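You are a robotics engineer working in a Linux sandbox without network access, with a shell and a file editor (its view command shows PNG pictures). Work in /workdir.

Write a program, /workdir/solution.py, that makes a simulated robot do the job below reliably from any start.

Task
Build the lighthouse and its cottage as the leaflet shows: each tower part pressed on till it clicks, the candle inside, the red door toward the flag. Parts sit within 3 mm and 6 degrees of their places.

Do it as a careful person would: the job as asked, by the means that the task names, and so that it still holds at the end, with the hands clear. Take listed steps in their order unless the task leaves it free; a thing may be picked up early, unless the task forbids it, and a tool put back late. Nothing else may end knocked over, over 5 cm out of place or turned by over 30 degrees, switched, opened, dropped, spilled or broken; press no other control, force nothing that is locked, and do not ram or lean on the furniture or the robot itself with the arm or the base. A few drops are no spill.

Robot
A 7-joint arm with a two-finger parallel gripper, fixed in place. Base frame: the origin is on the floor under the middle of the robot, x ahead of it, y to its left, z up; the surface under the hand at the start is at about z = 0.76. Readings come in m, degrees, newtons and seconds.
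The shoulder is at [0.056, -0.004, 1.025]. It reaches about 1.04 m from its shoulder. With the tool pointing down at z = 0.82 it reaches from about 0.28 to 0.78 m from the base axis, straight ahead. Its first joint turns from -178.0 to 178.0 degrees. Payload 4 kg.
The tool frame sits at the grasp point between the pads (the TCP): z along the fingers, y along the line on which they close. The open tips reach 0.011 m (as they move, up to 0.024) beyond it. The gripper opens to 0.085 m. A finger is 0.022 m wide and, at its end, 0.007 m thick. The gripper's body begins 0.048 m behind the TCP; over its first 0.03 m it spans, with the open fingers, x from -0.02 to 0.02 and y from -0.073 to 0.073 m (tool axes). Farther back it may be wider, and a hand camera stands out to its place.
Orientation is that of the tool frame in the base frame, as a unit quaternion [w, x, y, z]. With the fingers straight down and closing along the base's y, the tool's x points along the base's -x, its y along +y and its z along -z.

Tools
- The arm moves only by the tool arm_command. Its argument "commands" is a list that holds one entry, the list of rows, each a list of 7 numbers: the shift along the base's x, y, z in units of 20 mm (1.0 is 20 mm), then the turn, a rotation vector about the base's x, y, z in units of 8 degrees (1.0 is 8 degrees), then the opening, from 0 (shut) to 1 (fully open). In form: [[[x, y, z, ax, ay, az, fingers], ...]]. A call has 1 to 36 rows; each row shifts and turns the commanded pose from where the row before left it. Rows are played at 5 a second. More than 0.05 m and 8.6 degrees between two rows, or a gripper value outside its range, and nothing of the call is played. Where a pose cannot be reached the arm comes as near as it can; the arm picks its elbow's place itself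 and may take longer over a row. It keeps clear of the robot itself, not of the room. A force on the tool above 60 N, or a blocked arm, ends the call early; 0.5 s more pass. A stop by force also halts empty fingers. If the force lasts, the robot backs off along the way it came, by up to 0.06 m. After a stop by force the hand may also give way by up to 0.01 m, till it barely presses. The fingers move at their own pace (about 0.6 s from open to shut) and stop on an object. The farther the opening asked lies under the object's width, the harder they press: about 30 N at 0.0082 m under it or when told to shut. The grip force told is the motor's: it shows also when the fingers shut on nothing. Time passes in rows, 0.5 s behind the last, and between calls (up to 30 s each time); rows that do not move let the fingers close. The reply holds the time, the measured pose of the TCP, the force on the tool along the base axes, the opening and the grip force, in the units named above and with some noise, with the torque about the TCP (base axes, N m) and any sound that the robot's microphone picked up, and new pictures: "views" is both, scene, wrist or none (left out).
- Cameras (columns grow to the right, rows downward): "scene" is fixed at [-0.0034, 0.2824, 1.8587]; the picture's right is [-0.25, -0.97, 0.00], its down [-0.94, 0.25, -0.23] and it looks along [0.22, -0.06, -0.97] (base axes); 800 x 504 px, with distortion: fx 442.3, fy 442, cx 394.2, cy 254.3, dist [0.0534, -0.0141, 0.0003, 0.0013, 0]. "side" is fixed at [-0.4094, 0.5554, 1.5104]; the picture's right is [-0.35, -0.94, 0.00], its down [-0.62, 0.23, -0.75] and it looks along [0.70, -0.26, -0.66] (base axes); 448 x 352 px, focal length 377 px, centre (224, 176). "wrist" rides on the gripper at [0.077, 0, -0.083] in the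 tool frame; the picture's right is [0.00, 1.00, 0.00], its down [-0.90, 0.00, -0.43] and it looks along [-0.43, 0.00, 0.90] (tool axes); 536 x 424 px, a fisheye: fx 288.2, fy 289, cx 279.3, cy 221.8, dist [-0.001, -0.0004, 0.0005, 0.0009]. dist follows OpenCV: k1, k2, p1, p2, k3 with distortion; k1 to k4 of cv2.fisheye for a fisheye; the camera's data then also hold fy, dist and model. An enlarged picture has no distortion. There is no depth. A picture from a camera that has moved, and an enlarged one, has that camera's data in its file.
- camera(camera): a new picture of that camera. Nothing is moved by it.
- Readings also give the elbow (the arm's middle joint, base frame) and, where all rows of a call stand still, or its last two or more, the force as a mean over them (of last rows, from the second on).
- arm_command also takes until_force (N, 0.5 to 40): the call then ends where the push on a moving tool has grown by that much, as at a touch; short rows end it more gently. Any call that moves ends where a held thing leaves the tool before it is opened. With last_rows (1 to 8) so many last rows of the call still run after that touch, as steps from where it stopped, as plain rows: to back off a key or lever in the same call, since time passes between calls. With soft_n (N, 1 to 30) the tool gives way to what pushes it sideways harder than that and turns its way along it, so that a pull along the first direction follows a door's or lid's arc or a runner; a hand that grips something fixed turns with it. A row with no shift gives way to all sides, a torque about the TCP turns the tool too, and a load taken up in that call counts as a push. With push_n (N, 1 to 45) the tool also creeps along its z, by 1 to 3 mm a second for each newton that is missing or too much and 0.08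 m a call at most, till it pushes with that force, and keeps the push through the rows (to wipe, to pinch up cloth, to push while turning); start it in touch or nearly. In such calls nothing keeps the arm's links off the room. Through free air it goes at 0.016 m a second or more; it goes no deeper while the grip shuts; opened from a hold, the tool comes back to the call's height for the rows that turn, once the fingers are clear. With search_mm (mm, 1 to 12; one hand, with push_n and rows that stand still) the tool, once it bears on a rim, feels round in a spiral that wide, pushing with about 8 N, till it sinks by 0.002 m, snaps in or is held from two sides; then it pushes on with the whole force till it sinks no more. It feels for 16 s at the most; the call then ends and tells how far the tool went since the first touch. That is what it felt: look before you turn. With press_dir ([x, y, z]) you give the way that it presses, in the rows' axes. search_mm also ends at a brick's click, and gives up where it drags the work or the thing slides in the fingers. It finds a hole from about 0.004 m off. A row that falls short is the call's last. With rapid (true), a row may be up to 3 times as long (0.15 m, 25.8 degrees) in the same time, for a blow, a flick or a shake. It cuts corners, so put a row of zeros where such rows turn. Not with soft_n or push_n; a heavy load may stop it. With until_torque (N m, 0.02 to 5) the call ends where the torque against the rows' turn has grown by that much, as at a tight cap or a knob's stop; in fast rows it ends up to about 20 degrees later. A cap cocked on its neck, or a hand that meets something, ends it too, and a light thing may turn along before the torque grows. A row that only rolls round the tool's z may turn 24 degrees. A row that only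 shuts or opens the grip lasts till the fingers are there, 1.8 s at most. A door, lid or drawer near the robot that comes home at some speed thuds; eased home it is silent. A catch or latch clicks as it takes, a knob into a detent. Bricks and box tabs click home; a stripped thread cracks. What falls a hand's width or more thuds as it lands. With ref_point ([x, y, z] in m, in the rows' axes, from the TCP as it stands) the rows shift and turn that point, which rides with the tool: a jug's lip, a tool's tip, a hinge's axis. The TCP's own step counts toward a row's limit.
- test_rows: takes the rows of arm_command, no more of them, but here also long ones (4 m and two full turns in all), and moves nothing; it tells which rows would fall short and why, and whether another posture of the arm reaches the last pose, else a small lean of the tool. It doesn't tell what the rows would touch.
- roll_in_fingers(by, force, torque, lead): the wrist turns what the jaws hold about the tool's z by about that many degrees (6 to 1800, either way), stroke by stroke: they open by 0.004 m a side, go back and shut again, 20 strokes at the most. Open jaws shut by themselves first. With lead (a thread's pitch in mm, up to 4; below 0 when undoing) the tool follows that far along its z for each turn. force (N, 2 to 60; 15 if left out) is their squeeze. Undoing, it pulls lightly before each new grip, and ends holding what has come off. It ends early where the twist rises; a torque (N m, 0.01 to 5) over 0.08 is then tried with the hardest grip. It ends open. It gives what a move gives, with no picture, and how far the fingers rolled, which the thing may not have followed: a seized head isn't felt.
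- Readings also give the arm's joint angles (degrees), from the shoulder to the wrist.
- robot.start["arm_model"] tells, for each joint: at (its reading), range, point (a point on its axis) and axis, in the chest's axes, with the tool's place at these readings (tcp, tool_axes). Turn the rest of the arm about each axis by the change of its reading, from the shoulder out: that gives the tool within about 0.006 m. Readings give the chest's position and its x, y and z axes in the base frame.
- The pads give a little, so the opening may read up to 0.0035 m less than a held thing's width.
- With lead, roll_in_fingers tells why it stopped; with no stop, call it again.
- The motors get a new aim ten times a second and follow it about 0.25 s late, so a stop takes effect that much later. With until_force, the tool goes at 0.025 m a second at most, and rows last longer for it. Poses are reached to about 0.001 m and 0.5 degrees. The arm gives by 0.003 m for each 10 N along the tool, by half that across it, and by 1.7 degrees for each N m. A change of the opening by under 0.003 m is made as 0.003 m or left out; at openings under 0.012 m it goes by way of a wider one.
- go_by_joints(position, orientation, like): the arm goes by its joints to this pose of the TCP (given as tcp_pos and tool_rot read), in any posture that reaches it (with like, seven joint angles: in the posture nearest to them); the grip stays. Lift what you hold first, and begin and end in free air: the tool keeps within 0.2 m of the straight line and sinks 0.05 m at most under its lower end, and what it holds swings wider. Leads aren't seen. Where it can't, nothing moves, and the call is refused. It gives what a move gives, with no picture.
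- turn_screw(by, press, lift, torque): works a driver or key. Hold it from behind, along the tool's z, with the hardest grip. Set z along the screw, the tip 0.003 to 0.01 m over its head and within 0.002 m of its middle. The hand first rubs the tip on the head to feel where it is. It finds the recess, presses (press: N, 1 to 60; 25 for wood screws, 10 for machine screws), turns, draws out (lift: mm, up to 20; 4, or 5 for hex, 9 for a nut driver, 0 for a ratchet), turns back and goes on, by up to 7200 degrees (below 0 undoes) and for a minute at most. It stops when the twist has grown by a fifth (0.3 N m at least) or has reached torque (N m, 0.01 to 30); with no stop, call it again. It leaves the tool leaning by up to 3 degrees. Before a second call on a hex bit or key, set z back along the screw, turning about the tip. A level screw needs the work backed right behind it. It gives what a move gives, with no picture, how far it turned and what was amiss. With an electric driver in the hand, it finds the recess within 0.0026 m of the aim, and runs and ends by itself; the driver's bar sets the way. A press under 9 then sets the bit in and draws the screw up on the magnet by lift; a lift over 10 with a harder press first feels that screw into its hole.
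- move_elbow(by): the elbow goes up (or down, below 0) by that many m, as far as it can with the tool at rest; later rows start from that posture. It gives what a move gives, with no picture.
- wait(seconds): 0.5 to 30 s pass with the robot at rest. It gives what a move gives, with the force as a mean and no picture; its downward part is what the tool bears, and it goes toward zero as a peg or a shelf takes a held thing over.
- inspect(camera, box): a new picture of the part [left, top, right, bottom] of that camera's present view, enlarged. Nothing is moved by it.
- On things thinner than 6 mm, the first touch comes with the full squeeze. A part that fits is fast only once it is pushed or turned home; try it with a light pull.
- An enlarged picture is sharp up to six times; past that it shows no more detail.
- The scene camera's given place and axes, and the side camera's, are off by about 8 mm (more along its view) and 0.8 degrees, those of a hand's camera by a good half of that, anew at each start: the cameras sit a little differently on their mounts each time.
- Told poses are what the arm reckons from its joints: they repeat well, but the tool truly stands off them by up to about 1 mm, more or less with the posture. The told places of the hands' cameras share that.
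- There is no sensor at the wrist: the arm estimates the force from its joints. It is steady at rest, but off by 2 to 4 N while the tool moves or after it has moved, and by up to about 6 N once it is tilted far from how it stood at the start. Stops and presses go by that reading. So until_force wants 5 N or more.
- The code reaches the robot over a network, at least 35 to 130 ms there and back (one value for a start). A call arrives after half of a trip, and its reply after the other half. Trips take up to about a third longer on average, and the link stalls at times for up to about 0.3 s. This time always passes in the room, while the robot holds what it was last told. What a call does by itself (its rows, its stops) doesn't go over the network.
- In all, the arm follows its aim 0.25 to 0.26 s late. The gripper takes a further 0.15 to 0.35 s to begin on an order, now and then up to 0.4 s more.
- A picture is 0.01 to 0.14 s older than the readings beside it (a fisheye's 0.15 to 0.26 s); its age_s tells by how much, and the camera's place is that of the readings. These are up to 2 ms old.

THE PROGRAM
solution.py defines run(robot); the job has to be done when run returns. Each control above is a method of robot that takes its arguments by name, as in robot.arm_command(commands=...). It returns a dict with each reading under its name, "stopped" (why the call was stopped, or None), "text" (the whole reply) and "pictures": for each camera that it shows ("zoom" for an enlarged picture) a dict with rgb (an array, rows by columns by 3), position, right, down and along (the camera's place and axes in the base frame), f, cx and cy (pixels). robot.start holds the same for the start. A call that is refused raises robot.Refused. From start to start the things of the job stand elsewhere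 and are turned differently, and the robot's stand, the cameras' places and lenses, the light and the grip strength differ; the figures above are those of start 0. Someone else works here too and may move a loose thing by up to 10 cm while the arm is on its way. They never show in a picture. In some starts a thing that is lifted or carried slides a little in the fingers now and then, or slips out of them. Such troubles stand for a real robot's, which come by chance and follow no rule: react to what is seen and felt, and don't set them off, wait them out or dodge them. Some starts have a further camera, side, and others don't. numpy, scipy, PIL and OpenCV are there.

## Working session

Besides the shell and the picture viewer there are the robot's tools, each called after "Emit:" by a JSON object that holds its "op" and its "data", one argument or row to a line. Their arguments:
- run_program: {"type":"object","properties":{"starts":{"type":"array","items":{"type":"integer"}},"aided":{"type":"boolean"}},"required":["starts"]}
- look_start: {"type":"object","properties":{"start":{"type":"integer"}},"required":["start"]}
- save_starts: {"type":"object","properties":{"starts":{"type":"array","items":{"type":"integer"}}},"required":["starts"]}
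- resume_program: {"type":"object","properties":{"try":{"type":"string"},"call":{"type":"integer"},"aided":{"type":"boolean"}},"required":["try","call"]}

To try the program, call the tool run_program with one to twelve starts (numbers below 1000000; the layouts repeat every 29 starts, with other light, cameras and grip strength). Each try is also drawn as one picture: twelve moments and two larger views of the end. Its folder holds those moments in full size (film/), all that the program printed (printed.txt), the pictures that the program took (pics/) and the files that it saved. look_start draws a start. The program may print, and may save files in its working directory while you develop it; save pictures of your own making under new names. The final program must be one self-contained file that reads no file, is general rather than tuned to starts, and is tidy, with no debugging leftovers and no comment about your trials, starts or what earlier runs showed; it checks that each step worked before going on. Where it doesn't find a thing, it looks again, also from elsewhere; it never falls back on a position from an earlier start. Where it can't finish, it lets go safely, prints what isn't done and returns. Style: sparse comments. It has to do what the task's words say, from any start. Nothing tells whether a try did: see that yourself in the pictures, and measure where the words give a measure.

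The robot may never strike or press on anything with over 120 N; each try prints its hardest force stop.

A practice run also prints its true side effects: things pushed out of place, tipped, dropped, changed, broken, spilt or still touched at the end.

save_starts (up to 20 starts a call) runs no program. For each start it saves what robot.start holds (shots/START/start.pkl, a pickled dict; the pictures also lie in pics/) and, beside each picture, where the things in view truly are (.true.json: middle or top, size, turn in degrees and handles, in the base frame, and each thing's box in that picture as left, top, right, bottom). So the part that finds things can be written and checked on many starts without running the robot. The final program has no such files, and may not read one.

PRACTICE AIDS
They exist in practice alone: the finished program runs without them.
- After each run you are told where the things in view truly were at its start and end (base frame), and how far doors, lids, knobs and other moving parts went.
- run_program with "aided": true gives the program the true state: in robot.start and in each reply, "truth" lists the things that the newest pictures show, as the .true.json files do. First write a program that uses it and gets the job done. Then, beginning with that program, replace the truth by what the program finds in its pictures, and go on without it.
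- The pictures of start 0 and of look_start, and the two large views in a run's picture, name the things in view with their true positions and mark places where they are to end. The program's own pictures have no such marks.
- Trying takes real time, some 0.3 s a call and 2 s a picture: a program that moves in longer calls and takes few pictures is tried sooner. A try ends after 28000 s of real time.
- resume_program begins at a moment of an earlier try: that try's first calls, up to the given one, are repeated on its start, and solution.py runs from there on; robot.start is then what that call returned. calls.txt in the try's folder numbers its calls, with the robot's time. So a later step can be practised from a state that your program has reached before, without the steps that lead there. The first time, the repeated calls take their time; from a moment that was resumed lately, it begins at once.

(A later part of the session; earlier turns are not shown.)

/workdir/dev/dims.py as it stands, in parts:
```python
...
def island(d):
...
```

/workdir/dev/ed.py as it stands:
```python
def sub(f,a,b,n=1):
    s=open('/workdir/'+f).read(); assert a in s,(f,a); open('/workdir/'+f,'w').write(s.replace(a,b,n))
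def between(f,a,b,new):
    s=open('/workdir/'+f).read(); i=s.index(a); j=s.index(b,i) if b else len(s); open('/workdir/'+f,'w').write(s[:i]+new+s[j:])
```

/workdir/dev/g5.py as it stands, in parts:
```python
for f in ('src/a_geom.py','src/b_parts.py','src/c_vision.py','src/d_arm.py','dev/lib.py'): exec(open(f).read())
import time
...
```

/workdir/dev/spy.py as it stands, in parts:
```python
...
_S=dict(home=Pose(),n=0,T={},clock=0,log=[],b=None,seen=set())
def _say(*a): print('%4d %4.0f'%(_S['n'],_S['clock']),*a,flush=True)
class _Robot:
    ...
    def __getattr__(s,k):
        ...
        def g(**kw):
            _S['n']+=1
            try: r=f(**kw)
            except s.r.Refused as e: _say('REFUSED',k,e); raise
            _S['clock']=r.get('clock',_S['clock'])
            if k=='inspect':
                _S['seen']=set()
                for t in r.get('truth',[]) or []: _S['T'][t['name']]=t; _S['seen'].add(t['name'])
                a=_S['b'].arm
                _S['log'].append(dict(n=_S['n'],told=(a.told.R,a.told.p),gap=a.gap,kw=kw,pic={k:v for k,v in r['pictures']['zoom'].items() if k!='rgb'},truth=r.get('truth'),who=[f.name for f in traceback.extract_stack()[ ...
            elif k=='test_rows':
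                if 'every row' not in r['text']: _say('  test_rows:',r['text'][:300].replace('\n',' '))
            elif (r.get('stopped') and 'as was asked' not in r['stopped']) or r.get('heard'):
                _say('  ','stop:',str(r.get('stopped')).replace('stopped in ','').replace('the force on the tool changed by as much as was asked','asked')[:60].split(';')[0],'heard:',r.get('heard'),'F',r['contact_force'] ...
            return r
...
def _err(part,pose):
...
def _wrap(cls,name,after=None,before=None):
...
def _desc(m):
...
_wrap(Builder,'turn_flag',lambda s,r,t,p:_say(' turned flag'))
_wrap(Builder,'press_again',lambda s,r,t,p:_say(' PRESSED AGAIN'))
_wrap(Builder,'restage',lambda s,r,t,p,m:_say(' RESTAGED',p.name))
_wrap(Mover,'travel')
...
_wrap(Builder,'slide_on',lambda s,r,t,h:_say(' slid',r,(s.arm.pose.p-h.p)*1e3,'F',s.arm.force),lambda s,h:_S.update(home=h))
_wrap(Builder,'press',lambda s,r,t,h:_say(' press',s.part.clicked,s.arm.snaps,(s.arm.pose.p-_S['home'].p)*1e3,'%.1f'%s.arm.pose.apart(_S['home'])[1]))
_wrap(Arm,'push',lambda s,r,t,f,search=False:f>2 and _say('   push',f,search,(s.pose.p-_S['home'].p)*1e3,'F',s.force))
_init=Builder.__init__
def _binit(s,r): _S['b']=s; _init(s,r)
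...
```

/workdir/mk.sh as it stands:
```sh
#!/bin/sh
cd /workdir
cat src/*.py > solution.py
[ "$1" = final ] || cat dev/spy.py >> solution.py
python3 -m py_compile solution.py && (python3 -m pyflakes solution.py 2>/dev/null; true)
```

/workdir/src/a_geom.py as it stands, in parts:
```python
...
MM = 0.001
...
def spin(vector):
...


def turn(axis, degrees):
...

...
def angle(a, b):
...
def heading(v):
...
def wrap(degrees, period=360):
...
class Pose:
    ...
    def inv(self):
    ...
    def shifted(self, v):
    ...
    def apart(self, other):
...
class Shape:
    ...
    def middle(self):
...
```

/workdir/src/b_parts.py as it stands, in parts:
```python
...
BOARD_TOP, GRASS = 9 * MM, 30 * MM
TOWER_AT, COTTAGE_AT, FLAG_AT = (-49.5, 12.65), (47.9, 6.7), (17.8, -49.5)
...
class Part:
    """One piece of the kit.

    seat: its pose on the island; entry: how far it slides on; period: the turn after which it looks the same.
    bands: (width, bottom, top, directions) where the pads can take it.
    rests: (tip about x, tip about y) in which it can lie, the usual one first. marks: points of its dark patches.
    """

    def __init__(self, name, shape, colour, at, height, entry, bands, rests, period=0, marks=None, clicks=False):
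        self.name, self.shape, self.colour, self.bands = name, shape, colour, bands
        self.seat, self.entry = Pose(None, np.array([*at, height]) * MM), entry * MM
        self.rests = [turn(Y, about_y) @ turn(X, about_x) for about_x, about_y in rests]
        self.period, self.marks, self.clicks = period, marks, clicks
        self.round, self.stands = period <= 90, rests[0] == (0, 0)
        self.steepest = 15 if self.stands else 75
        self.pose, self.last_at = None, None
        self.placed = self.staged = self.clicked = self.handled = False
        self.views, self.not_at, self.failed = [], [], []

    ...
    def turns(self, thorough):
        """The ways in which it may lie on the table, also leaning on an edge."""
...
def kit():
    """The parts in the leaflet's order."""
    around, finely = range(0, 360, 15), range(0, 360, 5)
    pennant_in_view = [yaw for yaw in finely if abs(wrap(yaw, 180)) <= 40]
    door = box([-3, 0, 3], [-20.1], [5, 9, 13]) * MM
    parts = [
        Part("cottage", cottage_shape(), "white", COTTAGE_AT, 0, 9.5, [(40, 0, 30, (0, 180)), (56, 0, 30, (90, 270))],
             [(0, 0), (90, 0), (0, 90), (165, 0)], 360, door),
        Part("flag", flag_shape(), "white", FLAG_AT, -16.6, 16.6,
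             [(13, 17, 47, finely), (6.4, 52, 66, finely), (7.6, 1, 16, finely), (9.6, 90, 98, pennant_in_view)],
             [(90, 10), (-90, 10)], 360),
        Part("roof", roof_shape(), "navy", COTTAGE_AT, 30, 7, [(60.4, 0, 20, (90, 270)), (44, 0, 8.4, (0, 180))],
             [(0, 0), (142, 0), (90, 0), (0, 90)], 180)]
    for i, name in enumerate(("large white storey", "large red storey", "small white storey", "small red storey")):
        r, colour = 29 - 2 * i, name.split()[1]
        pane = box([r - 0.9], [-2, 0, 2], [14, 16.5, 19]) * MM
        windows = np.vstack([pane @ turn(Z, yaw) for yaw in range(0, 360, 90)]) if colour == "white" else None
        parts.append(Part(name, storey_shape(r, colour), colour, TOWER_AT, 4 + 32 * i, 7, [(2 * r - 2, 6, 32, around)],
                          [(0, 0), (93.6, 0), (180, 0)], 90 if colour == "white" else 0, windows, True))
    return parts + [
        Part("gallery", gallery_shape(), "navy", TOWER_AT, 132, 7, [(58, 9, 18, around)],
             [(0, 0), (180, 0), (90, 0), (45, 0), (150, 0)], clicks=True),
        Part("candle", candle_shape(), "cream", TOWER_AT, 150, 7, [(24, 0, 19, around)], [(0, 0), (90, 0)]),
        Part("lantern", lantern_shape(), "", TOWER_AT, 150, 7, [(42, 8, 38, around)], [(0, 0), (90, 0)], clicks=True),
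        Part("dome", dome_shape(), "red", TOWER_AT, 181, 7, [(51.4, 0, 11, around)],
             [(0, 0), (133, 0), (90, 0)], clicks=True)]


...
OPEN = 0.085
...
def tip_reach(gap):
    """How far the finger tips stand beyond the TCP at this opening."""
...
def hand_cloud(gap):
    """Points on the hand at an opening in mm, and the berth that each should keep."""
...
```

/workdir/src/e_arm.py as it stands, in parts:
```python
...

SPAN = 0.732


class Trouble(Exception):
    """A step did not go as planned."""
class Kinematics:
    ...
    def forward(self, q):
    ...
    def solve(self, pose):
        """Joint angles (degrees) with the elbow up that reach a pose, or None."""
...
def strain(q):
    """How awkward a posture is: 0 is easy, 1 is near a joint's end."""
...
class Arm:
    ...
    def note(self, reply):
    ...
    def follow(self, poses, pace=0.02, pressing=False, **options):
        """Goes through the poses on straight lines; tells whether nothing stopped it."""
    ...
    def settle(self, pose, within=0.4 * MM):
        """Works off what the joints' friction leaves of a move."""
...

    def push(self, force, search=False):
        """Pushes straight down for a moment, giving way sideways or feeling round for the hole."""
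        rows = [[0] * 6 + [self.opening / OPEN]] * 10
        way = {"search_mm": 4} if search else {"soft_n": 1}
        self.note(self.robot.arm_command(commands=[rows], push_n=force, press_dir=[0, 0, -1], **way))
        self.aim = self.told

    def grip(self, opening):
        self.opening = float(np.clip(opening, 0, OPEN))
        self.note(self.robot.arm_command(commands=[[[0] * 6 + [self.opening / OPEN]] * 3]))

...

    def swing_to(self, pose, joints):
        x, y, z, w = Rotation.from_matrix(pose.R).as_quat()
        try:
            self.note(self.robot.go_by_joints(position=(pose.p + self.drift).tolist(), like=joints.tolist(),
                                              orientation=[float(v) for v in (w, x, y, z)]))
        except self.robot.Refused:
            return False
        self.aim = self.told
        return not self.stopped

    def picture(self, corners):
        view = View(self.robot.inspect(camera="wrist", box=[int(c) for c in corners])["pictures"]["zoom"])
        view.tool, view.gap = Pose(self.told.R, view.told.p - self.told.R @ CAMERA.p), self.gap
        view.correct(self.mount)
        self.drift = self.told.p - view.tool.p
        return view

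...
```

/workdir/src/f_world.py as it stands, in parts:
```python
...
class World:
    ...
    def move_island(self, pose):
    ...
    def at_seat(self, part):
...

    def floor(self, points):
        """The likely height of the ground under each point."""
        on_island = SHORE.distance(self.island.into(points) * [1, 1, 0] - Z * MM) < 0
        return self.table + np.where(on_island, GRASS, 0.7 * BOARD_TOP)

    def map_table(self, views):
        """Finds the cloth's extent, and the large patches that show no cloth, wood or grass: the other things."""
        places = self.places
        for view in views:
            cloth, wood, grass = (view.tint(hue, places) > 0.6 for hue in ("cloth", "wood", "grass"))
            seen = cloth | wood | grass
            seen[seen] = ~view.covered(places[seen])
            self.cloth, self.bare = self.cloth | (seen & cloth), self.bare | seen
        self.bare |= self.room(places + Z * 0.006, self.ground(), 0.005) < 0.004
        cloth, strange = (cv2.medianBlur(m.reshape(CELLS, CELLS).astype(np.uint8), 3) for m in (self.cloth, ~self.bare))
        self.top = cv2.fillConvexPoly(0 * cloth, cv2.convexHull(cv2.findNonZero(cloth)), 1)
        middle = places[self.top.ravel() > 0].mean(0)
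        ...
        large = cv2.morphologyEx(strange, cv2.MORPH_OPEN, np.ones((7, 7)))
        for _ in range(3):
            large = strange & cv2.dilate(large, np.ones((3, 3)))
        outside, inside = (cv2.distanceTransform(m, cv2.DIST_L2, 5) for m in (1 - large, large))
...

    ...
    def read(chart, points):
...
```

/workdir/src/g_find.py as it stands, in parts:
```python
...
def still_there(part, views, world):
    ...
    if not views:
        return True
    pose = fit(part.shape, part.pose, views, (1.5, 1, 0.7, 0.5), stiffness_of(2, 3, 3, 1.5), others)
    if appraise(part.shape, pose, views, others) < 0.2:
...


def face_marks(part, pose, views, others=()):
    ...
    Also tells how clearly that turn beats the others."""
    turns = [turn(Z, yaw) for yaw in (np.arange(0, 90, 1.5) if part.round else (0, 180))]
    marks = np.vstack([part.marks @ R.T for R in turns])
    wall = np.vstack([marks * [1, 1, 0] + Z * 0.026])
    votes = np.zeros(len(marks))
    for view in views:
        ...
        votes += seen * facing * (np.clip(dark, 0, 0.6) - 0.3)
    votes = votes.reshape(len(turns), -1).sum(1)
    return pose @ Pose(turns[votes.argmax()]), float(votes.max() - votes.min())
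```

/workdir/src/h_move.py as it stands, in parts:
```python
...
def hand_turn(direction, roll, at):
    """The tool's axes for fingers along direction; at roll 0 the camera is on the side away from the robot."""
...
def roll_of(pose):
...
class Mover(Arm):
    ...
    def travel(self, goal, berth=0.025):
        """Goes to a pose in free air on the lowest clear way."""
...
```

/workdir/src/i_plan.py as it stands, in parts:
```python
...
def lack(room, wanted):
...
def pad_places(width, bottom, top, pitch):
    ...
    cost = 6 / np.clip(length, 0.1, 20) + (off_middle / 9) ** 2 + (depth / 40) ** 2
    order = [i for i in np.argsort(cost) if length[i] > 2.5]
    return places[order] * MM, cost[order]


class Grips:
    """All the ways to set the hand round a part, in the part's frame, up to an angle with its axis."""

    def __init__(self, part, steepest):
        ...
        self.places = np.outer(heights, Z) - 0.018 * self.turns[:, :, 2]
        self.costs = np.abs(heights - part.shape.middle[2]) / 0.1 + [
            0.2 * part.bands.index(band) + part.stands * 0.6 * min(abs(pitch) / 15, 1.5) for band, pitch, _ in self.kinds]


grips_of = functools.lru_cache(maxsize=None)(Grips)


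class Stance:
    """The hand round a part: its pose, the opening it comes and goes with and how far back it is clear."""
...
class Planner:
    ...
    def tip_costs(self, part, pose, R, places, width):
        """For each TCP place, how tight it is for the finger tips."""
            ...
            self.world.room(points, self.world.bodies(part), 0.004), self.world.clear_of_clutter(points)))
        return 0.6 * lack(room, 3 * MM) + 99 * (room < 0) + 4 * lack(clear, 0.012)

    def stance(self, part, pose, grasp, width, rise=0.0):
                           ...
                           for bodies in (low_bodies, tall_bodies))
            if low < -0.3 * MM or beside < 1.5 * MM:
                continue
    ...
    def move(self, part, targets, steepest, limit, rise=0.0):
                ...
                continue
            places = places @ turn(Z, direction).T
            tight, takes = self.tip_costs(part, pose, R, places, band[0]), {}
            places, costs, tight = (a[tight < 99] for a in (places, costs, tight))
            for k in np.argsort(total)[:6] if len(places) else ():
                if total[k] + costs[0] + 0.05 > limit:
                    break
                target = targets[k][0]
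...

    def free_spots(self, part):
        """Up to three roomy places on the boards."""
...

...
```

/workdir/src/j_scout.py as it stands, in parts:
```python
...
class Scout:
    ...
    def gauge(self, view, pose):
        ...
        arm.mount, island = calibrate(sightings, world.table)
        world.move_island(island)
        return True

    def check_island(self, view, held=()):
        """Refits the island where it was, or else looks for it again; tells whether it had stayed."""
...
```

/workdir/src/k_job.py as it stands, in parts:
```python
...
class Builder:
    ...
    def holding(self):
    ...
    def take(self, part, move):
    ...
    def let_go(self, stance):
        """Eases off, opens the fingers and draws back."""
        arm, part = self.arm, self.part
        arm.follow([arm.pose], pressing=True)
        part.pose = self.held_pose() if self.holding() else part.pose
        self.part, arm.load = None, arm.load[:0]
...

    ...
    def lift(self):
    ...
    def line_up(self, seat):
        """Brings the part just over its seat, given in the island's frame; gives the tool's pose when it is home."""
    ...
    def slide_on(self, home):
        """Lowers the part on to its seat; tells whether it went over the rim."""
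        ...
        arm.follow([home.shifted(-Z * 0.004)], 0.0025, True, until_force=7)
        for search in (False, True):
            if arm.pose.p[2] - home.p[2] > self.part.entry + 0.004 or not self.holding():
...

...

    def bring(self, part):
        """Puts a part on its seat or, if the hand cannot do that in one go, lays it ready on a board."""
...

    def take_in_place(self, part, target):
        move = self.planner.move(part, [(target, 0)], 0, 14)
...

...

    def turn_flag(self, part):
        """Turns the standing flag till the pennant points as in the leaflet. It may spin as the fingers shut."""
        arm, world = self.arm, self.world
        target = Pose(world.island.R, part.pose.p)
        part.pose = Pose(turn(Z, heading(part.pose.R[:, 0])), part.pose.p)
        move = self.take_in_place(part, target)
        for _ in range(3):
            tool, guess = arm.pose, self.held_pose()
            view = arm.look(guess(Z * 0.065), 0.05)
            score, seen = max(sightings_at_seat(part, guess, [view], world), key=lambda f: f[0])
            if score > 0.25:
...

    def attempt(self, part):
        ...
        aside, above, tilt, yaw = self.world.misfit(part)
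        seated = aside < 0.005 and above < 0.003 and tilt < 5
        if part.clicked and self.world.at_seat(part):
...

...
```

View /workdir/pics/a.png

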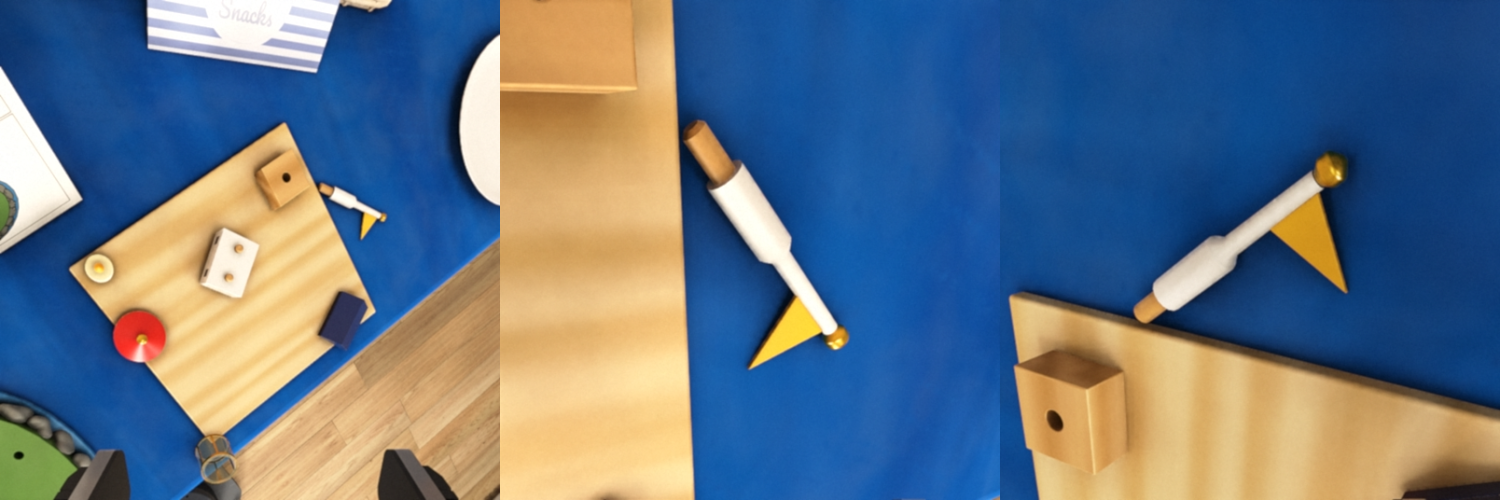

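```bash
cd /workdir; cp -r src src_bak1; cat > /tmp/e.py <<'E'
exec(open('/workdir/dev/ed.py').read())
# parts
f='src/b_parts.py'
sub(f,'''marks: points of its dark patches.
    """''','''marks: points of its dark patches.
    rim: for a part that clicks, the radius at which the finger tips can press on its top.
    """''')
sub(f,"marks=None, clicks=False):","marks=None, rim=None):")
sub(f,"self.period, self.marks, self.clicks = period, marks, clicks","self.period, self.marks, self.rim, self.clicks = period, marks, rim, rim is not None")
sub(f,"self.placed = self.staged = self.clicked = self.handled = False","self.placed = self.staged = self.pressed = self.handled = False")
sub(f,"abs(wrap(yaw, 180)) <= 40]","abs(wrap(yaw)) <= 40]")
sub(f,"windows, True))","windows, r - 9))")
sub(f,"(150, 0)], clicks=True)","(150, 0)], rim=14.7)")
sub(f,"(90, 0)], clicks=True),","(90, 0)], rim=18.5),")
sub(f,"(90, 0)], clicks=True)]","(90, 0)], rim=0)]")
# arm
f='src/e_arm.py'
sub(f,"SPAN = 0.732\n","SPAN = 0.732\nJOINT_STIFFNESS = np.array([1150, 1150, 1150, 1150, 575, 575, 575])  # N m / rad\n")
between(f,"    def push(self","    def grip(",'''    def push(self, force):
        """Pushes straight down from where the tool is, by aiming as far off as the arm gives under that force."""
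        pose, J = self.pose, self.model.forward(np.radians(self.joints))[1]
        give = -force * J @ (J[2] / JOINT_STIFFNESS)
        give[:3] -= force * 0.15 * MM * (Z + pose.R[:, 2] * pose.R[2, 2])
        self.follow([Pose(spin(give[3:] / 0.2) @ pose.R, pose.p + give[:3])] * 3, 0.004, True)

    def ease_off(self):
        self.follow([self.pose], 0.008, True)

    def feel_for_hole(self):
        self.ease_off()
        rows = [[0] * 6 + [self.opening / OPEN]] * 10
        self.note(self.robot.arm_command(commands=[rows], push_n=11, press_dir=[0, 0, -1], search_mm=4))
        self.aim = self.told

''')
between(f,"    def swing_to(","    def picture(","")
# scout
sub('src/j_scout.py',"""        world.move_island(island)
        return True
""","""        world.move_island(island)
        world.table = island.p[2] - GRASS
        return True
""")
# planner
f='src/i_plan.py'
sub(f,"if length[i] > 2.5]","if length[i] > 3.5]")
sub(f,"class Grips:",'''def pads_clear(part, R, places, width):
    """For each TCP place, whether the pads would shut on nothing wider than the band."""
    skin, tip = part.shape.skin @ R, tip_reach(width * MM)
    x, _, z = (skin[np.abs(skin[:, 1]) > (width / 2 + 1.2) * MM] - (places @ R)[:, None]).transpose(2, 0, 1)
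    return ~((np.abs(x) < 0.0125) & (z < tip + 0.002) & (z > tip - 0.04)).any(1)


def graze(width):
    """How far the finger tips may be aimed into the ground: a thin thing is taken with them brushing it."""
    return 1.8 * MM * (width < 20)


class Grips:''')
sub(f,"        return 0.6 * lack(room, 3 * MM) + 99 * (room < 0) +","        room += graze(width)\n        return 0.6 * lack(room, 3 * MM) + 99 * (room < 0) +")
sub(f,"""            if low < -0.3 * MM or""","""            low += graze(width)
            if low < -0.3 * MM or""")
sub(f,"""            places = places @ turn(Z, direction).T
            tight, takes = self.tip_costs(part, pose, R, places, band[0]), {}
            places, costs, tight = (a[tight < 99] for a in (places, costs, tight))
""","""            places = places @ turn(Z, direction).T
            tight, takes = self.tip_costs(part, pose, R, places, band[0]), {}
            usable = tight < 99
            usable[usable] = pads_clear(part, R, places[usable], band[0])
            places, costs, tight = places[usable], costs[usable], tight[usable]
""")
sub(f,"    def free_spots(",'''    def pressing(self, part):
        """How the finger tips can bear on the top of a seated part, or None."""
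        world, gap = self.world, int(max(2 * part.rim - 7, 0))
        top, stances = part.pose(Z * part.shape.skin[:, 2].max()), []
        others = [(other.shape, other.pose) for other in world.parts if other.pose and not world.in_tower(other)]
        for tilt, roll in itertools.product((0, 8, 16, 24, 32), range(-90, 91, 30)):
            R = hand_turn(-Z, roll, top) @ turn(Y, tilt)
            tool = Pose(R, top - R @ [-0.011 * bool(tilt and gap), 0, tip_reach(gap * MM)])
            joints, room = self.model.solve(tool.shifted(Z * 0.03)), world.room(tool(hand_cloud(gap)[0]), others).min()
            if joints is not None and room > 0.003:
                cost = tilt / 16 + abs(roll) / 300 + strain(joints) + 2 * lack(room, 0.015)
                stances.append(Stance(tool, gap * MM, 0.03, cost))
        return min(stances, key=lambda stance: stance.cost, default=None)

    def free_spots(''')
sub('src/f_world.py',"    def floor(",'''    def in_tower(self, part):
        return np.allclose(part.seat.p[:2] / MM, TOWER_AT) and self.at_seat(part)

    def floor(''')
# job
f='src/k_job.py'
sub(f,"        arm.follow([arm.pose], pressing=True)\n","        arm.ease_off()\n")
between(f,"        for search in (False, True):","    def bring(",'''        for step in range(4):
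            if arm.pose.p[2] - home.p[2] > self.part.entry + 0.004 or not self.holding():
                break
            if step == 2:
                arm.feel_for_hole()
            arm.push(10)
            if arm.pose.p[2] - home.p[2] < 0.003:
                return True
        return False

    def fit_on(self, part, move):
        arm, seat = self.arm, self.world.island.inv() @ move.target
        self.take(part, move)
        self.lift()
        for _ in range(3):
            if self.slide_on(self.line_up(seat)):
                break
            arm.ease_off()
            arm.follow([arm.pose.shifted(Z * 0.02)], 0.005)
        else:
            raise Trouble("it does not go on")
        self.let_go(move.leave)
        part.pose, part.failed, part.pressed = self.world.island @ seat, [], False

    def press(self, part):
        """Presses on a seated part's top, harder each time; tells whether it and all under it have clicked."""
        arm, stance = self.arm, self.planner.pressing(part)
        if not stance:
            raise Trouble("the fingers cannot get on to it")
        wanted = 1 + sum(other.clicks and other.placed for other in self.world.parts)
        arm.opening, top = stance.opening, stance.tool
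        arm.travel(top.shifted(Z * stance.back))
        arm.follow([top.shifted(Z * 0.008)], 0.008, until_force=7)
        if not arm.stopped:
            arm.settle(top.shifted(Z * 0.008))
            arm.follow([top.shifted(-Z * 0.014)], 0.003, True, until_force=6)
        touched = arm.stopped and abs(arm.pose.p[2] - top.p[2]) < 0.004
        for force in (20, 26, 32, 38) if touched else ():
            arm.push(force)
            if arm.snaps >= wanted:
                break
        arm.ease_off()
        arm.follow([arm.pose.shifted(Z * stance.back)], 0.012)
        if not touched:
            raise Trouble("its top is not where it should be")
        if part.pressed and arm.snaps < wanted:
            print(f"The {part.name} sits right and gives no more under a hard press, but made no click.")
            arm.snaps = wanted
        part.pressed = True
        return arm.snaps >= wanted

''')
between(f,"    def take_in_place(","        for _ in range(3):\n            tool, guess",'''    def turn_flag(self, part):
        """Turns the standing flag till the pennant points as in the leaflet. It may spin as the fingers shut."""
        arm, world = self.arm, self.world
        target = Pose(world.island.R, part.pose.p)
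        part.pose = Pose(turn(Z, heading(part.pose.R[:, 0])), part.pose.p)
        move = self.planner.move(part, [(target, 0)], 0, 14)
        if not move:
            raise Trouble("the fingers cannot get round it")
        self.take(part, move)
''')
between(f,"        seated = aside <","        else:\n            return True",'''        if aside > 0.005 or above > 0.0035 or tilt > 5 or (part.stands and not part.round and yaw > 6):
            self.bring(part)
        elif part.clicks:
            return self.press(part)
        elif not part.stands and yaw > 3.5:
            self.turn_flag(part)
''')
# windows
sub('src/g_find.py',"""    return pose @ Pose(turns[votes.argmax()]), float(votes.max() - votes.min())""","""    best = yaws[votes.argmax()]
    weights = np.maximum(votes - (votes.max() + np.median(votes)) / 2, 0) + 1e-9 * (yaws == best)
    yaw = best + np.average(wrap(yaws - best, part.period), weights=weights * (np.abs(wrap(yaws - best, part.period)) < 20))
    return pose @ Pose(turn(Z, yaw)), float(votes.max() - votes.min())""")
sub('src/g_find.py',"""    turns = [turn(Z, yaw) for yaw in (np.arange(0, 90, 1.5) if part.round else (0, 180))]
    marks = np.vstack([part.marks @ R.T for R in turns])
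    wall = np.vstack([marks * [1, 1, 0] + Z * 0.026])
""","""    yaws = np.arange(0, part.period, 1.5 if part.round else 180)
    marks = np.vstack([part.marks @ turn(Z, yaw).T for yaw in yaws])
    wall = marks * [1, 1, 0] + Z * 0.026
""")
sub('src/g_find.py',"votes.reshape(len(turns), -1)","votes.reshape(len(yaws), -1)")
# spy
f='dev/spy.py'
sub(f,"_wrap(Builder,'press_again',lambda s,r,t,p:_say(' PRESSED AGAIN'))\n","")
between(f,"_wrap(Builder,'press',","_init=Builder",'''_wrap(Builder,'press',lambda s,r,t,p:_say(' press',r,s.arm.snaps))
def _pr(s,r,t,p):
    if r: _S['home']=r.tool; _say(' pressing tilt %.0f roll %.0f c%.2f'%(angle(r.tool.R[:,2],-Z),roll_of(r.tool),r.cost))
_wrap(Planner,'pressing',_pr)
_wrap(Arm,'push',lambda s,r,t,f:_say('   push',f,_S['p0'],'->',(s.pose.p-_S['home'].p)*1e3,'%.1f'%s.pose.apart(_S['home'])[1],'F',s.force,'gap %.1f'%(s.gap*1e3)),lambda s,f:_S.update(p0=(s.pose.p-_S['home'].p)*1e3))
_wrap(Arm,'feel_for_hole',lambda s,r,t:_say('   FEEL',(s.pose.p-_S['home'].p)*1e3,'F',s.force))
_wrap(Arm,'ease_off',lambda s,r,t:np.linalg.norm(s.force)>4 and _say('   eased',(s.pose.p-_S['home'].p)*1e3,'F',s.force))
_sas=sightings_at_seat
def sightings_at_seat(part,guess,views,world):
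    r=_sas(part,guess,views,world)
    if len(views)==1:
        sc,p=max(r,key=lambda f:f[0]); _say('   in hand %.2f guess yaw %.0f'%(sc,heading(guess.R[:,0])),_err(part,p),'rel %.0f'%wrap(heading(p.R[:,0])-heading(views[0].tool.R[:,0])),'F',_S['b'].arm.force)
    return r
_wrap(Builder,'take',None,lambda s,p,m:p.name=='flag' and _say(' move',_desc(m)))
''')
sub(f,"""                _S['seen']=set()
""","""                _S['seen']=set()
                if r.get('heard'): _say('HEARD in inspect',r['heard'])
""")
E
python3 /tmp/e.py && ./mk.sh && OMP_NUM_THREADS=1 python3 dev/p1.py 3 9 10 14 16 19 2>&1 | cut -c1-170
```

```text
== 3
flag          T90 NONE 0.1s
   stage w13 pitch 90 tip [-0.  3. 36.] | tilt 13 roll 81 op 31 c0.58 | tilt 15 roll -10 op 31 c0.04 | 2.76 0.5s
flag          T90 w13 pitch 60 tip [ 0.  2. 35.] | tilt 30 roll -10 op 31 c0.02 | tilt 60 roll -83 op 31 c0.00 | 3.00 0.1s
== 9
flag          T90 NONE 0.1s
   stage w6 pitch 120 tip [ 0. -1. 66.] | tilt 30 roll 23 op 24 c0.10 | tilt 30 roll -88 op 24 c0.06 | 2.45 0.3s
flag          T90 w13 pitch 45 tip [-0.  1. 33.] | tilt 45 roll -90 op 31 c0.20 | tilt 45 roll 18 op 31 c0.00 | 3.66 0.6s
== 10
cottage       T1 NONE 0.0s
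   stage w56 pitch 15 tip [-0. -2.  8.] | tilt 14 roll -23 op 74 c0.04 | tilt 15 roll -80 op 74 c0.07 | 1.70 0.0s
cottage       T0 w40 pitch 0 tip [0. 0. 8.] | tilt 0 roll 11 op 58 c0.00 | tilt 0 roll -80 op 58 c0.00 | 0.58 0.0s
flag          T83 w13 pitch 60 tip [ 0. -2. 27.] | tilt 23 roll -0 op 24 c0.56 | tilt 60 roll -100 op 31 c0.00 | 4.14 0.7s
small white s T1 w48 pitch 15 tip [ 1.  2. 10.] | tilt 15 roll 1 op 66 c0.55 | tilt 15 roll -13 op 66 c0.00 | 2.09 0.1s
== 14
flag          T90 NONE 0.8s
   stage w8 pitch 75 tip [ 0. -3.  2.] | tilt 15 roll -8 op 25 c0.00 | tilt 16 roll 95 op 25 c0.00 | 2.15 0.6s
flag          T90 w13 pitch 60 tip [ 0. -2. 35.] | tilt 30 roll -81 op 31 c0.02 | tilt 60 roll 36 op 31 c0.21 | 3.84 0.6s
== 16
flag          T90 NONE 0.1s
   stage w6 pitch 120 tip [-0.  1. 71.] | tilt 34 roll 24 op 17 c0.40 | tilt 33 roll -94 op 17 c0.55 | 6.20 0.7s
flag          T90 w13 pitch 60 tip [ 0. -2. 35.] | tilt 30 roll -91 op 31 c0.02 | tilt 60 roll 46 op 31 c0.05 | 3.74 0.5s
== 19
flag          T90 w13 pitch 60 tip [ 0. -2. 35.] | tilt 30 roll 89 op 31 c0.09 | tilt 60 roll 84 op 31 c0.00 | 3.84 1.3s
candle        T90 NONE 0.0s
   stage w24 pitch 60 tip [ 0.  0. 10.] | tilt 33 roll 101 op 42 c0.90 | tilt 60 roll -38 op 42 c0.33 | 6.42 1.0s
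candle        T0 w24 pitch 0 tip [0. 0. 9.] | tilt 0 roll -7 op 42 c0.00 | tilt 0 roll -6 op 42 c0.00 | 0.83 0.2s
```

```bash
cd /workdir; cat > /tmp/e.py <<'E'
exec(open('/workdir/dev/ed.py').read())
f='src/i_plan.py'
between(f,"        self.costs = np.abs(heights","\n\n\ngrips_of","""        self.costs = np.abs(heights - part.shape.middle[2]) / 0.1 + [
            0.2 * part.bands.index(band) + (band[0] < 10) + part.stands * 0.6 * min(abs(pitch) / 15, 1.5)
            for band, pitch, _ in self.kinds]""")
E
python3 /tmp/e.py && ./mk.sh && OMP_NUM_THREADS=1 python3 dev/p1.py 9 14 16 2>&1 | cut -c1-170
```

```text
== 9
flag          T90 NONE 0.1s
   stage w13 pitch 120 tip [ 0. -2. 46.] | tilt 30 roll 23 op 19 c1.03 | tilt 30 roll 63 op 31 c0.06 | 3.03 0.4s
flag          T90 w13 pitch 45 tip [-0.  1. 33.] | tilt 45 roll 60 op 31 c0.08 | tilt 45 roll 18 op 31 c0.00 | 3.53 0.3s
== 14
flag          T90 NONE 0.6s
   stage w8 pitch 75 tip [ 0. -3.  2.] | tilt 15 roll -8 op 25 c0.00 | tilt 16 roll 95 op 25 c0.00 | 3.15 0.9s
flag          T90 w13 pitch 60 tip [ 0. -2. 35.] | tilt 30 roll -81 op 31 c0.02 | tilt 60 roll 36 op 31 c0.21 | 3.84 0.5s
== 16
flag          T90 NONE 0.1s
   stage w6 pitch 120 tip [-0.  1. 71.] | tilt 34 roll 24 op 17 c0.40 | tilt 33 roll -94 op 17 c0.55 | 7.20 0.7s
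flag          T90 w13 pitch 60 tip [ 0. -2. 35.] | tilt 30 roll -91 op 31 c0.02 | tilt 60 roll 46 op 31 c0.05 | 3.74 0.4s
```

Emit:
{"op": "run_program", "data": {
  "starts": [1,3,4,9,10,19],
  "aided": true
}}

```text
start 1: the program ran to its end; ended at 855 s after 575 calls; force stops 0; side effects: none; picture: runs/017_start1/film.png
truly, at the start (base frame, m): rocky island middle [0.479, 0.396, 0.78], turned -37.0 degrees; battery candle middle [0.66, 0.108, 0.785], turned 155.0 degrees; white cottage middle [0.689, 0.198, 0.787], turned -149.0 degrees; blue cottage roof middle [0.724, 0.036, 0.782], turned 50.0 degrees; yellow flag pole middle [0.791, 0.105, 0.77], turned 72.0 degrees; large white storey middle [0.351, 0.623, 0.788], turned -43.0 degrees; large red storey middle [0.198, 0.643, 0.788], turned 170.0 degrees; small white storey middle [0.161, 0.722, 0.788], turned -149.0 degrees; small red storey middle [0.298, 0.467, 0.787], turned -80.0 degrees; blue gallery middle [0.175, 0.529, 0.779], turned -133.0 degrees; clear lantern middle [0.717, 0.287, 0.788], turned 13.0 degrees; red dome middle [0.587, 0.12, 0.788], turned -135.0 degrees; tower board middle [0.255, 0.631, 0.764], turned -43.0 degrees
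truly, at the end (base frame, m): rocky island middle [0.48, 0.399, 0.78], turned -35.0 degrees; battery candle middle [0.448, 0.437, 0.957], turned 178.0 degrees; white cottage middle [0.524, 0.376, 0.808], turned -35.0 degrees; blue cottage roof middle [0.524, 0.375, 0.833], turned 145.0 degrees; yellow flag pole middle [0.478, 0.34, 0.822], turned -36.0 degrees; large white storey middle [0.448, 0.437, 0.813], turned -35.0 degrees; large red storey middle [0.448, 0.437, 0.846], turned 134.0 degrees; small white storey middle [0.448, 0.437, 0.878], turned 144.0 degrees; small red storey middle [0.448, 0.437, 0.91], turned -178.0 degrees; blue gallery middle [0.448, 0.437, 0.935], turned -152.0 degrees; clear lantern middle [0.448, 0.437, 0.96], turned 37.0 degrees; red dome middle [0.448, 0.437, 0.99], turned -111.0 degrees; lighthouse leaflet middle [0.664, 0.566, 0.893], turned -45.0 degrees; cottage board middle [0.691, 0.175, 0.775], turned -45.0 degrees; tower board middle [0.255, 0.631, 0.764], turned -43.0 degrees

start 3: the program ran to its end; ended at 912 s after 591 calls; force stops 0; side effects: none; picture: runs/017_start3/film.png
truly, at the start (base frame, m): rocky island middle [0.484, 0.365, 0.78], turned 48.0 degrees; battery candle middle [0.72, 0.292, 0.785], turned -4.0 degrees; white cottage middle [0.75, 0.169, 0.787], turned -10.0 degrees; blue cottage roof middle [0.716, 0.009, 0.782], turned 163.0 degrees; yellow flag pole middle [0.84, 0.027, 0.764], turned 174.0 degrees; large white storey middle [0.34, 0.561, 0.788], turned -102.0 degrees; large red storey middle [0.185, 0.524, 0.788], turned -112.0 degrees; small white storey middle [0.365, 0.46, 0.786], turned -131.0 degrees; small red storey middle [0.113, 0.57, 0.786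], turned 151.0 degrees; blue gallery middle [0.266, 0.643, 0.781], turned -13.0 degrees; clear lantern middle [0.534, 0.147, 0.784], turned -12.0 degrees; red dome middle [0.662, 0.248, 0.788], turned 56.0 degrees; cottage board middle [0.726, 0.14, 0.775], turned -45.0 degrees
truly, at the end (base frame, m): rocky island middle [0.485, 0.361, 0.78], turned 47.0 degrees; battery candle middle [0.443, 0.334, 0.957], turned 12.0 degrees; white cottage middle [0.514, 0.4, 0.808], turned 47.0 degrees; blue cottage roof middle [0.514, 0.4, 0.833], turned 46.0 degrees; yellow flag pole middle [0.544, 0.35, 0.822], turned 45.0 degrees; large white storey middle [0.443, 0.334, 0.814], turned -134.0 degrees; large red storey middle [0.443, 0.334, 0.846], turned -155.0 degrees; small white storey middle [0.443, 0.334, 0.878], turned 137.0 degrees; small red storey middle [0.443, 0.334, 0.91], turned 124.0 degrees; blue gallery middle [0.443, 0.334, 0.935], turned -42.0 degrees; clear lantern middle [0.443, 0.334, 0.96], turned 7.0 degrees; red dome middle [0.443, 0.334, 0.99], turned 73.0 degrees; tower board middle [0.285, 0.594, 0.764], turned -41.0 degrees; lighthouse leaflet middle [0.7, 0.53, 0.893], turned -45.0 degrees; striped menu card middle [0.415, 0.778, 0.802], turned -10.0 degrees

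start 4: the program ran to its end; ended at 852 s after 549 calls; force stops 0; side effects: none; picture: runs/017_start4/film.png
truly, at the start (base frame, m): rocky island middle [0.468, 0.393, 0.78], turned -23.0 degrees; battery candle middle [0.647, 0.203, 0.785], turned 131.0 degrees; white cottage middle [0.774, 0.145, 0.787], turned 75.0 degrees; blue cottage roof middle [0.693, 0.043, 0.782], turned -88.0 degrees; yellow flag pole middle [0.615, 0.17, 0.773], turned -149.0 degrees; large white storey middle [0.328, 0.567, 0.788], turned 77.0 degrees; large red storey middle [0.074, 0.64, 0.786], turned 87.0 degrees; small white storey middle [0.207, 0.751, 0.788], turned -131.0 degrees; small red storey middle [0.242, 0.464, 0.788], turned 7.0 degrees; blue gallery middle [0.246, 0.626, 0.781], turned -47.0 degrees; clear lantern middle [0.7, 0.24, 0.788], turned 52.0 degrees; red dome middle [0.607, 0.074, 0.786], turned -143.0 degrees; tower board middle [0.246, 0.626, 0.764], turned -47.0 degrees
truly, at the end (base frame, m): rocky island middle [0.468, 0.388, 0.78], turned -23.0 degrees; battery candle middle [0.429, 0.418, 0.957], turned 165.0 degrees; white cottage middle [0.515, 0.374, 0.808], turned -23.0 degrees; blue cottage roof middle [0.515, 0.374, 0.833], turned -23.0 degrees; yellow flag pole middle [0.479, 0.329, 0.822], turned -25.0 degrees; large white storey middle [0.429, 0.419, 0.814], turned 67.0 degrees; large red storey middle [0.429, 0.419, 0.846], turned 126.0 degrees; small white storey middle [0.429, 0.419, 0.878], turned 158.0 degrees; small red storey middle [0.429, 0.419, 0.91], turned -2.0 degrees; blue gallery middle [0.429, 0.419, 0.935], turned -70.0 degrees; clear lantern middle [0.429, 0.419, 0.96], turned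 89.0 degrees; red dome middle [0.429, 0.419, 0.99], turned -120.0 degrees; lighthouse leaflet middle [0.664, 0.565, 0.893], turned -45.0 degrees; cottage board middle [0.707, 0.156, 0.775], turned -49.0 degrees; tower board middle [0.246, 0.626, 0.764], turned -47.0 degrees

start 9: the program ran to its end; ended at 912 s after 599 calls; force stops 0; side effects: none; picture: runs/017_start9/film.png
truly, at the start (base frame, m): rocky island middle [0.505, 0.349, 0.78], turned 140.0 degrees; battery candle middle [0.606, 0.103, 0.785], turned -120.0 degrees; white cottage middle [0.769, 0.139, 0.787], turned 78.0 degrees; blue cottage roof middle [0.788, 0.013, 0.782], turned 170.0 degrees; yellow flag pole middle [0.891, 0.105, 0.764], turned 119.0 degrees; large white storey middle [0.414, 0.517, 0.787], turned -70.0 degrees; large red storey middle [0.128, 0.614, 0.788], turned 63.0 degrees; small white storey middle [0.233, 0.673, 0.788], turned -92.0 degrees; small red storey middle [0.163, 0.545, 0.788], turned -127.0 degrees; blue gallery middle [0.309, 0.579, 0.781], turned -170.0 degrees; clear lantern middle [0.72, 0.252, 0.788], turned -127.0 degrees; red dome middle [0.673, 0.094, 0.788], turned -45.0 degrees; cottage board middle [0.726, 0.14, 0.775], turned -45.0 degrees
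truly, at the end (base frame, m): rocky island middle [0.499, 0.345, 0.78], turned 141.0 degrees; battery candle middle [0.529, 0.305, 0.957], turned -100.0 degrees; white cottage middle [0.457, 0.371, 0.808], turned 141.0 degrees; blue cottage roof middle [0.457, 0.371, 0.833], turned 141.0 degrees; yellow flag pole middle [0.506, 0.404, 0.822], turned 140.0 degrees; large white storey middle [0.529, 0.305, 0.813], turned -128.0 degrees; large red storey middle [0.529, 0.305, 0.846], turned 24.0 degrees; small white storey middle [0.529, 0.305, 0.878], turned -130.0 degrees; small red storey middle [0.529, 0.305, 0.91], turned -166.0 degrees; blue gallery middle [0.529, 0.305, 0.935], turned 164.0 degrees; clear lantern middle [0.529, 0.305, 0.959], turned -109.0 degrees; red dome middle [0.529, 0.305, 0.99], turned -18.0 degrees; lighthouse leaflet middle [0.7, 0.53, 0.893], turned -45.0 degrees; tower board middle [0.28, 0.585, 0.764], turned -45.0 degrees; cottage board middle [0.726, 0.14, 0.775], turned -45.0 degrees

start 10: the program ran to its end; ended at 856 s after 568 calls; force stops 0; side effects: none; picture: runs/017_start10/film.png
truly, at the start (base frame, m): rocky island middle [0.526, 0.442, 0.78], turned -43.0 degrees; battery candle middle [0.74, 0.036, 0.785], turned 54.0 degrees; white cottage middle [0.781, 0.302, 0.787], turned 88.0 degrees; blue cottage roof middle [0.708, 0.21, 0.782], turned 87.0 degrees; yellow flag pole middle [0.86, 0.128, 0.766], turned -82.0 degrees; large white storey middle [0.382, 0.605, 0.788], turned 119.0 degrees; large red storey middle [0.347, 0.527, 0.785], turned -38.0 degrees; small white storey middle [0.227, 0.792, 0.788], turned 158.0 degrees; small red storey middle [0.292, 0.579, 0.788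], turned -46.0 degrees; blue gallery middle [0.193, 0.639, 0.781], turned 160.0 degrees; clear lantern middle [0.644, 0.274, 0.788], turned 95.0 degrees; red dome middle [0.634, 0.116, 0.785], turned 6.0 degrees
truly, at the end (base frame, m): rocky island middle [0.526, 0.442, 0.78], turned -43.0 degrees; battery candle middle [0.498, 0.484, 0.957], turned 100.0 degrees; white cottage middle [0.565, 0.412, 0.808], turned -44.0 degrees; blue cottage roof middle [0.565, 0.412, 0.833], turned 136.0 degrees; yellow flag pole middle [0.515, 0.383, 0.822], turned -42.0 degrees; large white storey middle [0.499, 0.484, 0.814], turned 136.0 degrees; large red storey middle [0.499, 0.484, 0.846], turned -114.0 degrees; small white storey middle [0.499, 0.484, 0.878], turned 137.0 degrees; small red storey middle [0.499, 0.484, 0.91], turned -59.0 degrees; blue gallery middle [0.499, 0.484, 0.935], turned 131.0 degrees; clear lantern middle [0.499, 0.484, 0.96], turned 112.0 degrees; red dome middle [0.499, 0.484, 0.99], turned 7.0 degrees; cottage board middle [0.726, 0.211, 0.775], turned -45.0 degrees; lighthouse leaflet middle [0.7, 0.601, 0.893], turned -45.0 degrees; tower board middle [0.282, 0.674, 0.764], turned -46.0 degrees

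start 19: the program ran to its end; ended at 881 s after 588 calls; force stops 0; side effects: none; picture: runs/017_start19/film.png
truly, at the start (base frame, m): rocky island middle [0.398, 0.391, 0.78], turned -46.0 degrees; battery candle middle [0.441, 0.236, 0.772], turned -136.0 degrees; white cottage middle [0.592, 0.27, 0.787], turned -54.0 degrees; blue cottage roof middle [0.69, 0.041, 0.78], turned 11.0 degrees; yellow flag pole middle [0.607, 0.07, 0.773], turned 5.0 degrees; large white storey middle [0.208, 0.58, 0.788], turned 51.0 degrees; large red storey middle [0.189, 0.466, 0.788], turned 97.0 degrees; small white storey middle [0.077, 0.724, 0.786], turned -121.0 degrees; small red storey middle [0.097, 0.515, 0.788], turned 109.0 degrees; blue gallery middle [0.077, 0.612, 0.781], turned -139.0 degrees; clear lantern middle [0.561, -0.024, 0.785], turned 137.0 degrees; red dome middle [0.475, 0.109, 0.788], turned -45.0 degrees; cottage board middle [0.581, 0.139, 0.775], turned -44.0 degrees
truly, at the end (base frame, m): rocky island middle [0.399, 0.39, 0.78], turned -46.0 degrees; battery candle middle [0.374, 0.433, 0.957], turned 73.0 degrees; white cottage middle [0.437, 0.359, 0.808], turned -47.0 degrees; blue cottage roof middle [0.437, 0.359, 0.833], turned 133.0 degrees; yellow flag pole middle [0.385, 0.332, 0.822], turned -46.0 degrees; large white storey middle [0.374, 0.434, 0.814], turned 43.0 degrees; large red storey middle [0.374, 0.434, 0.846], turned 65.0 degrees; small white storey middle [0.374, 0.434, 0.878], turned -137.0 degrees; small red storey middle [0.374, 0.434, 0.91], turned 78.0 degrees; blue gallery middle [0.374, 0.434, 0.935], turned 175.0 degrees; clear lantern middle [0.374, 0.434, 0.96], turned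 137.0 degrees; red dome middle [0.374, 0.434, 0.99], turned -16.0 degrees; lighthouse leaflet middle [0.558, 0.53, 0.893], turned -45.0 degrees; cottage board middle [0.581, 0.139, 0.775], turned -44.0 degrees; tower board middle [0.146, 0.587, 0.764], turned -47.0 degrees
```

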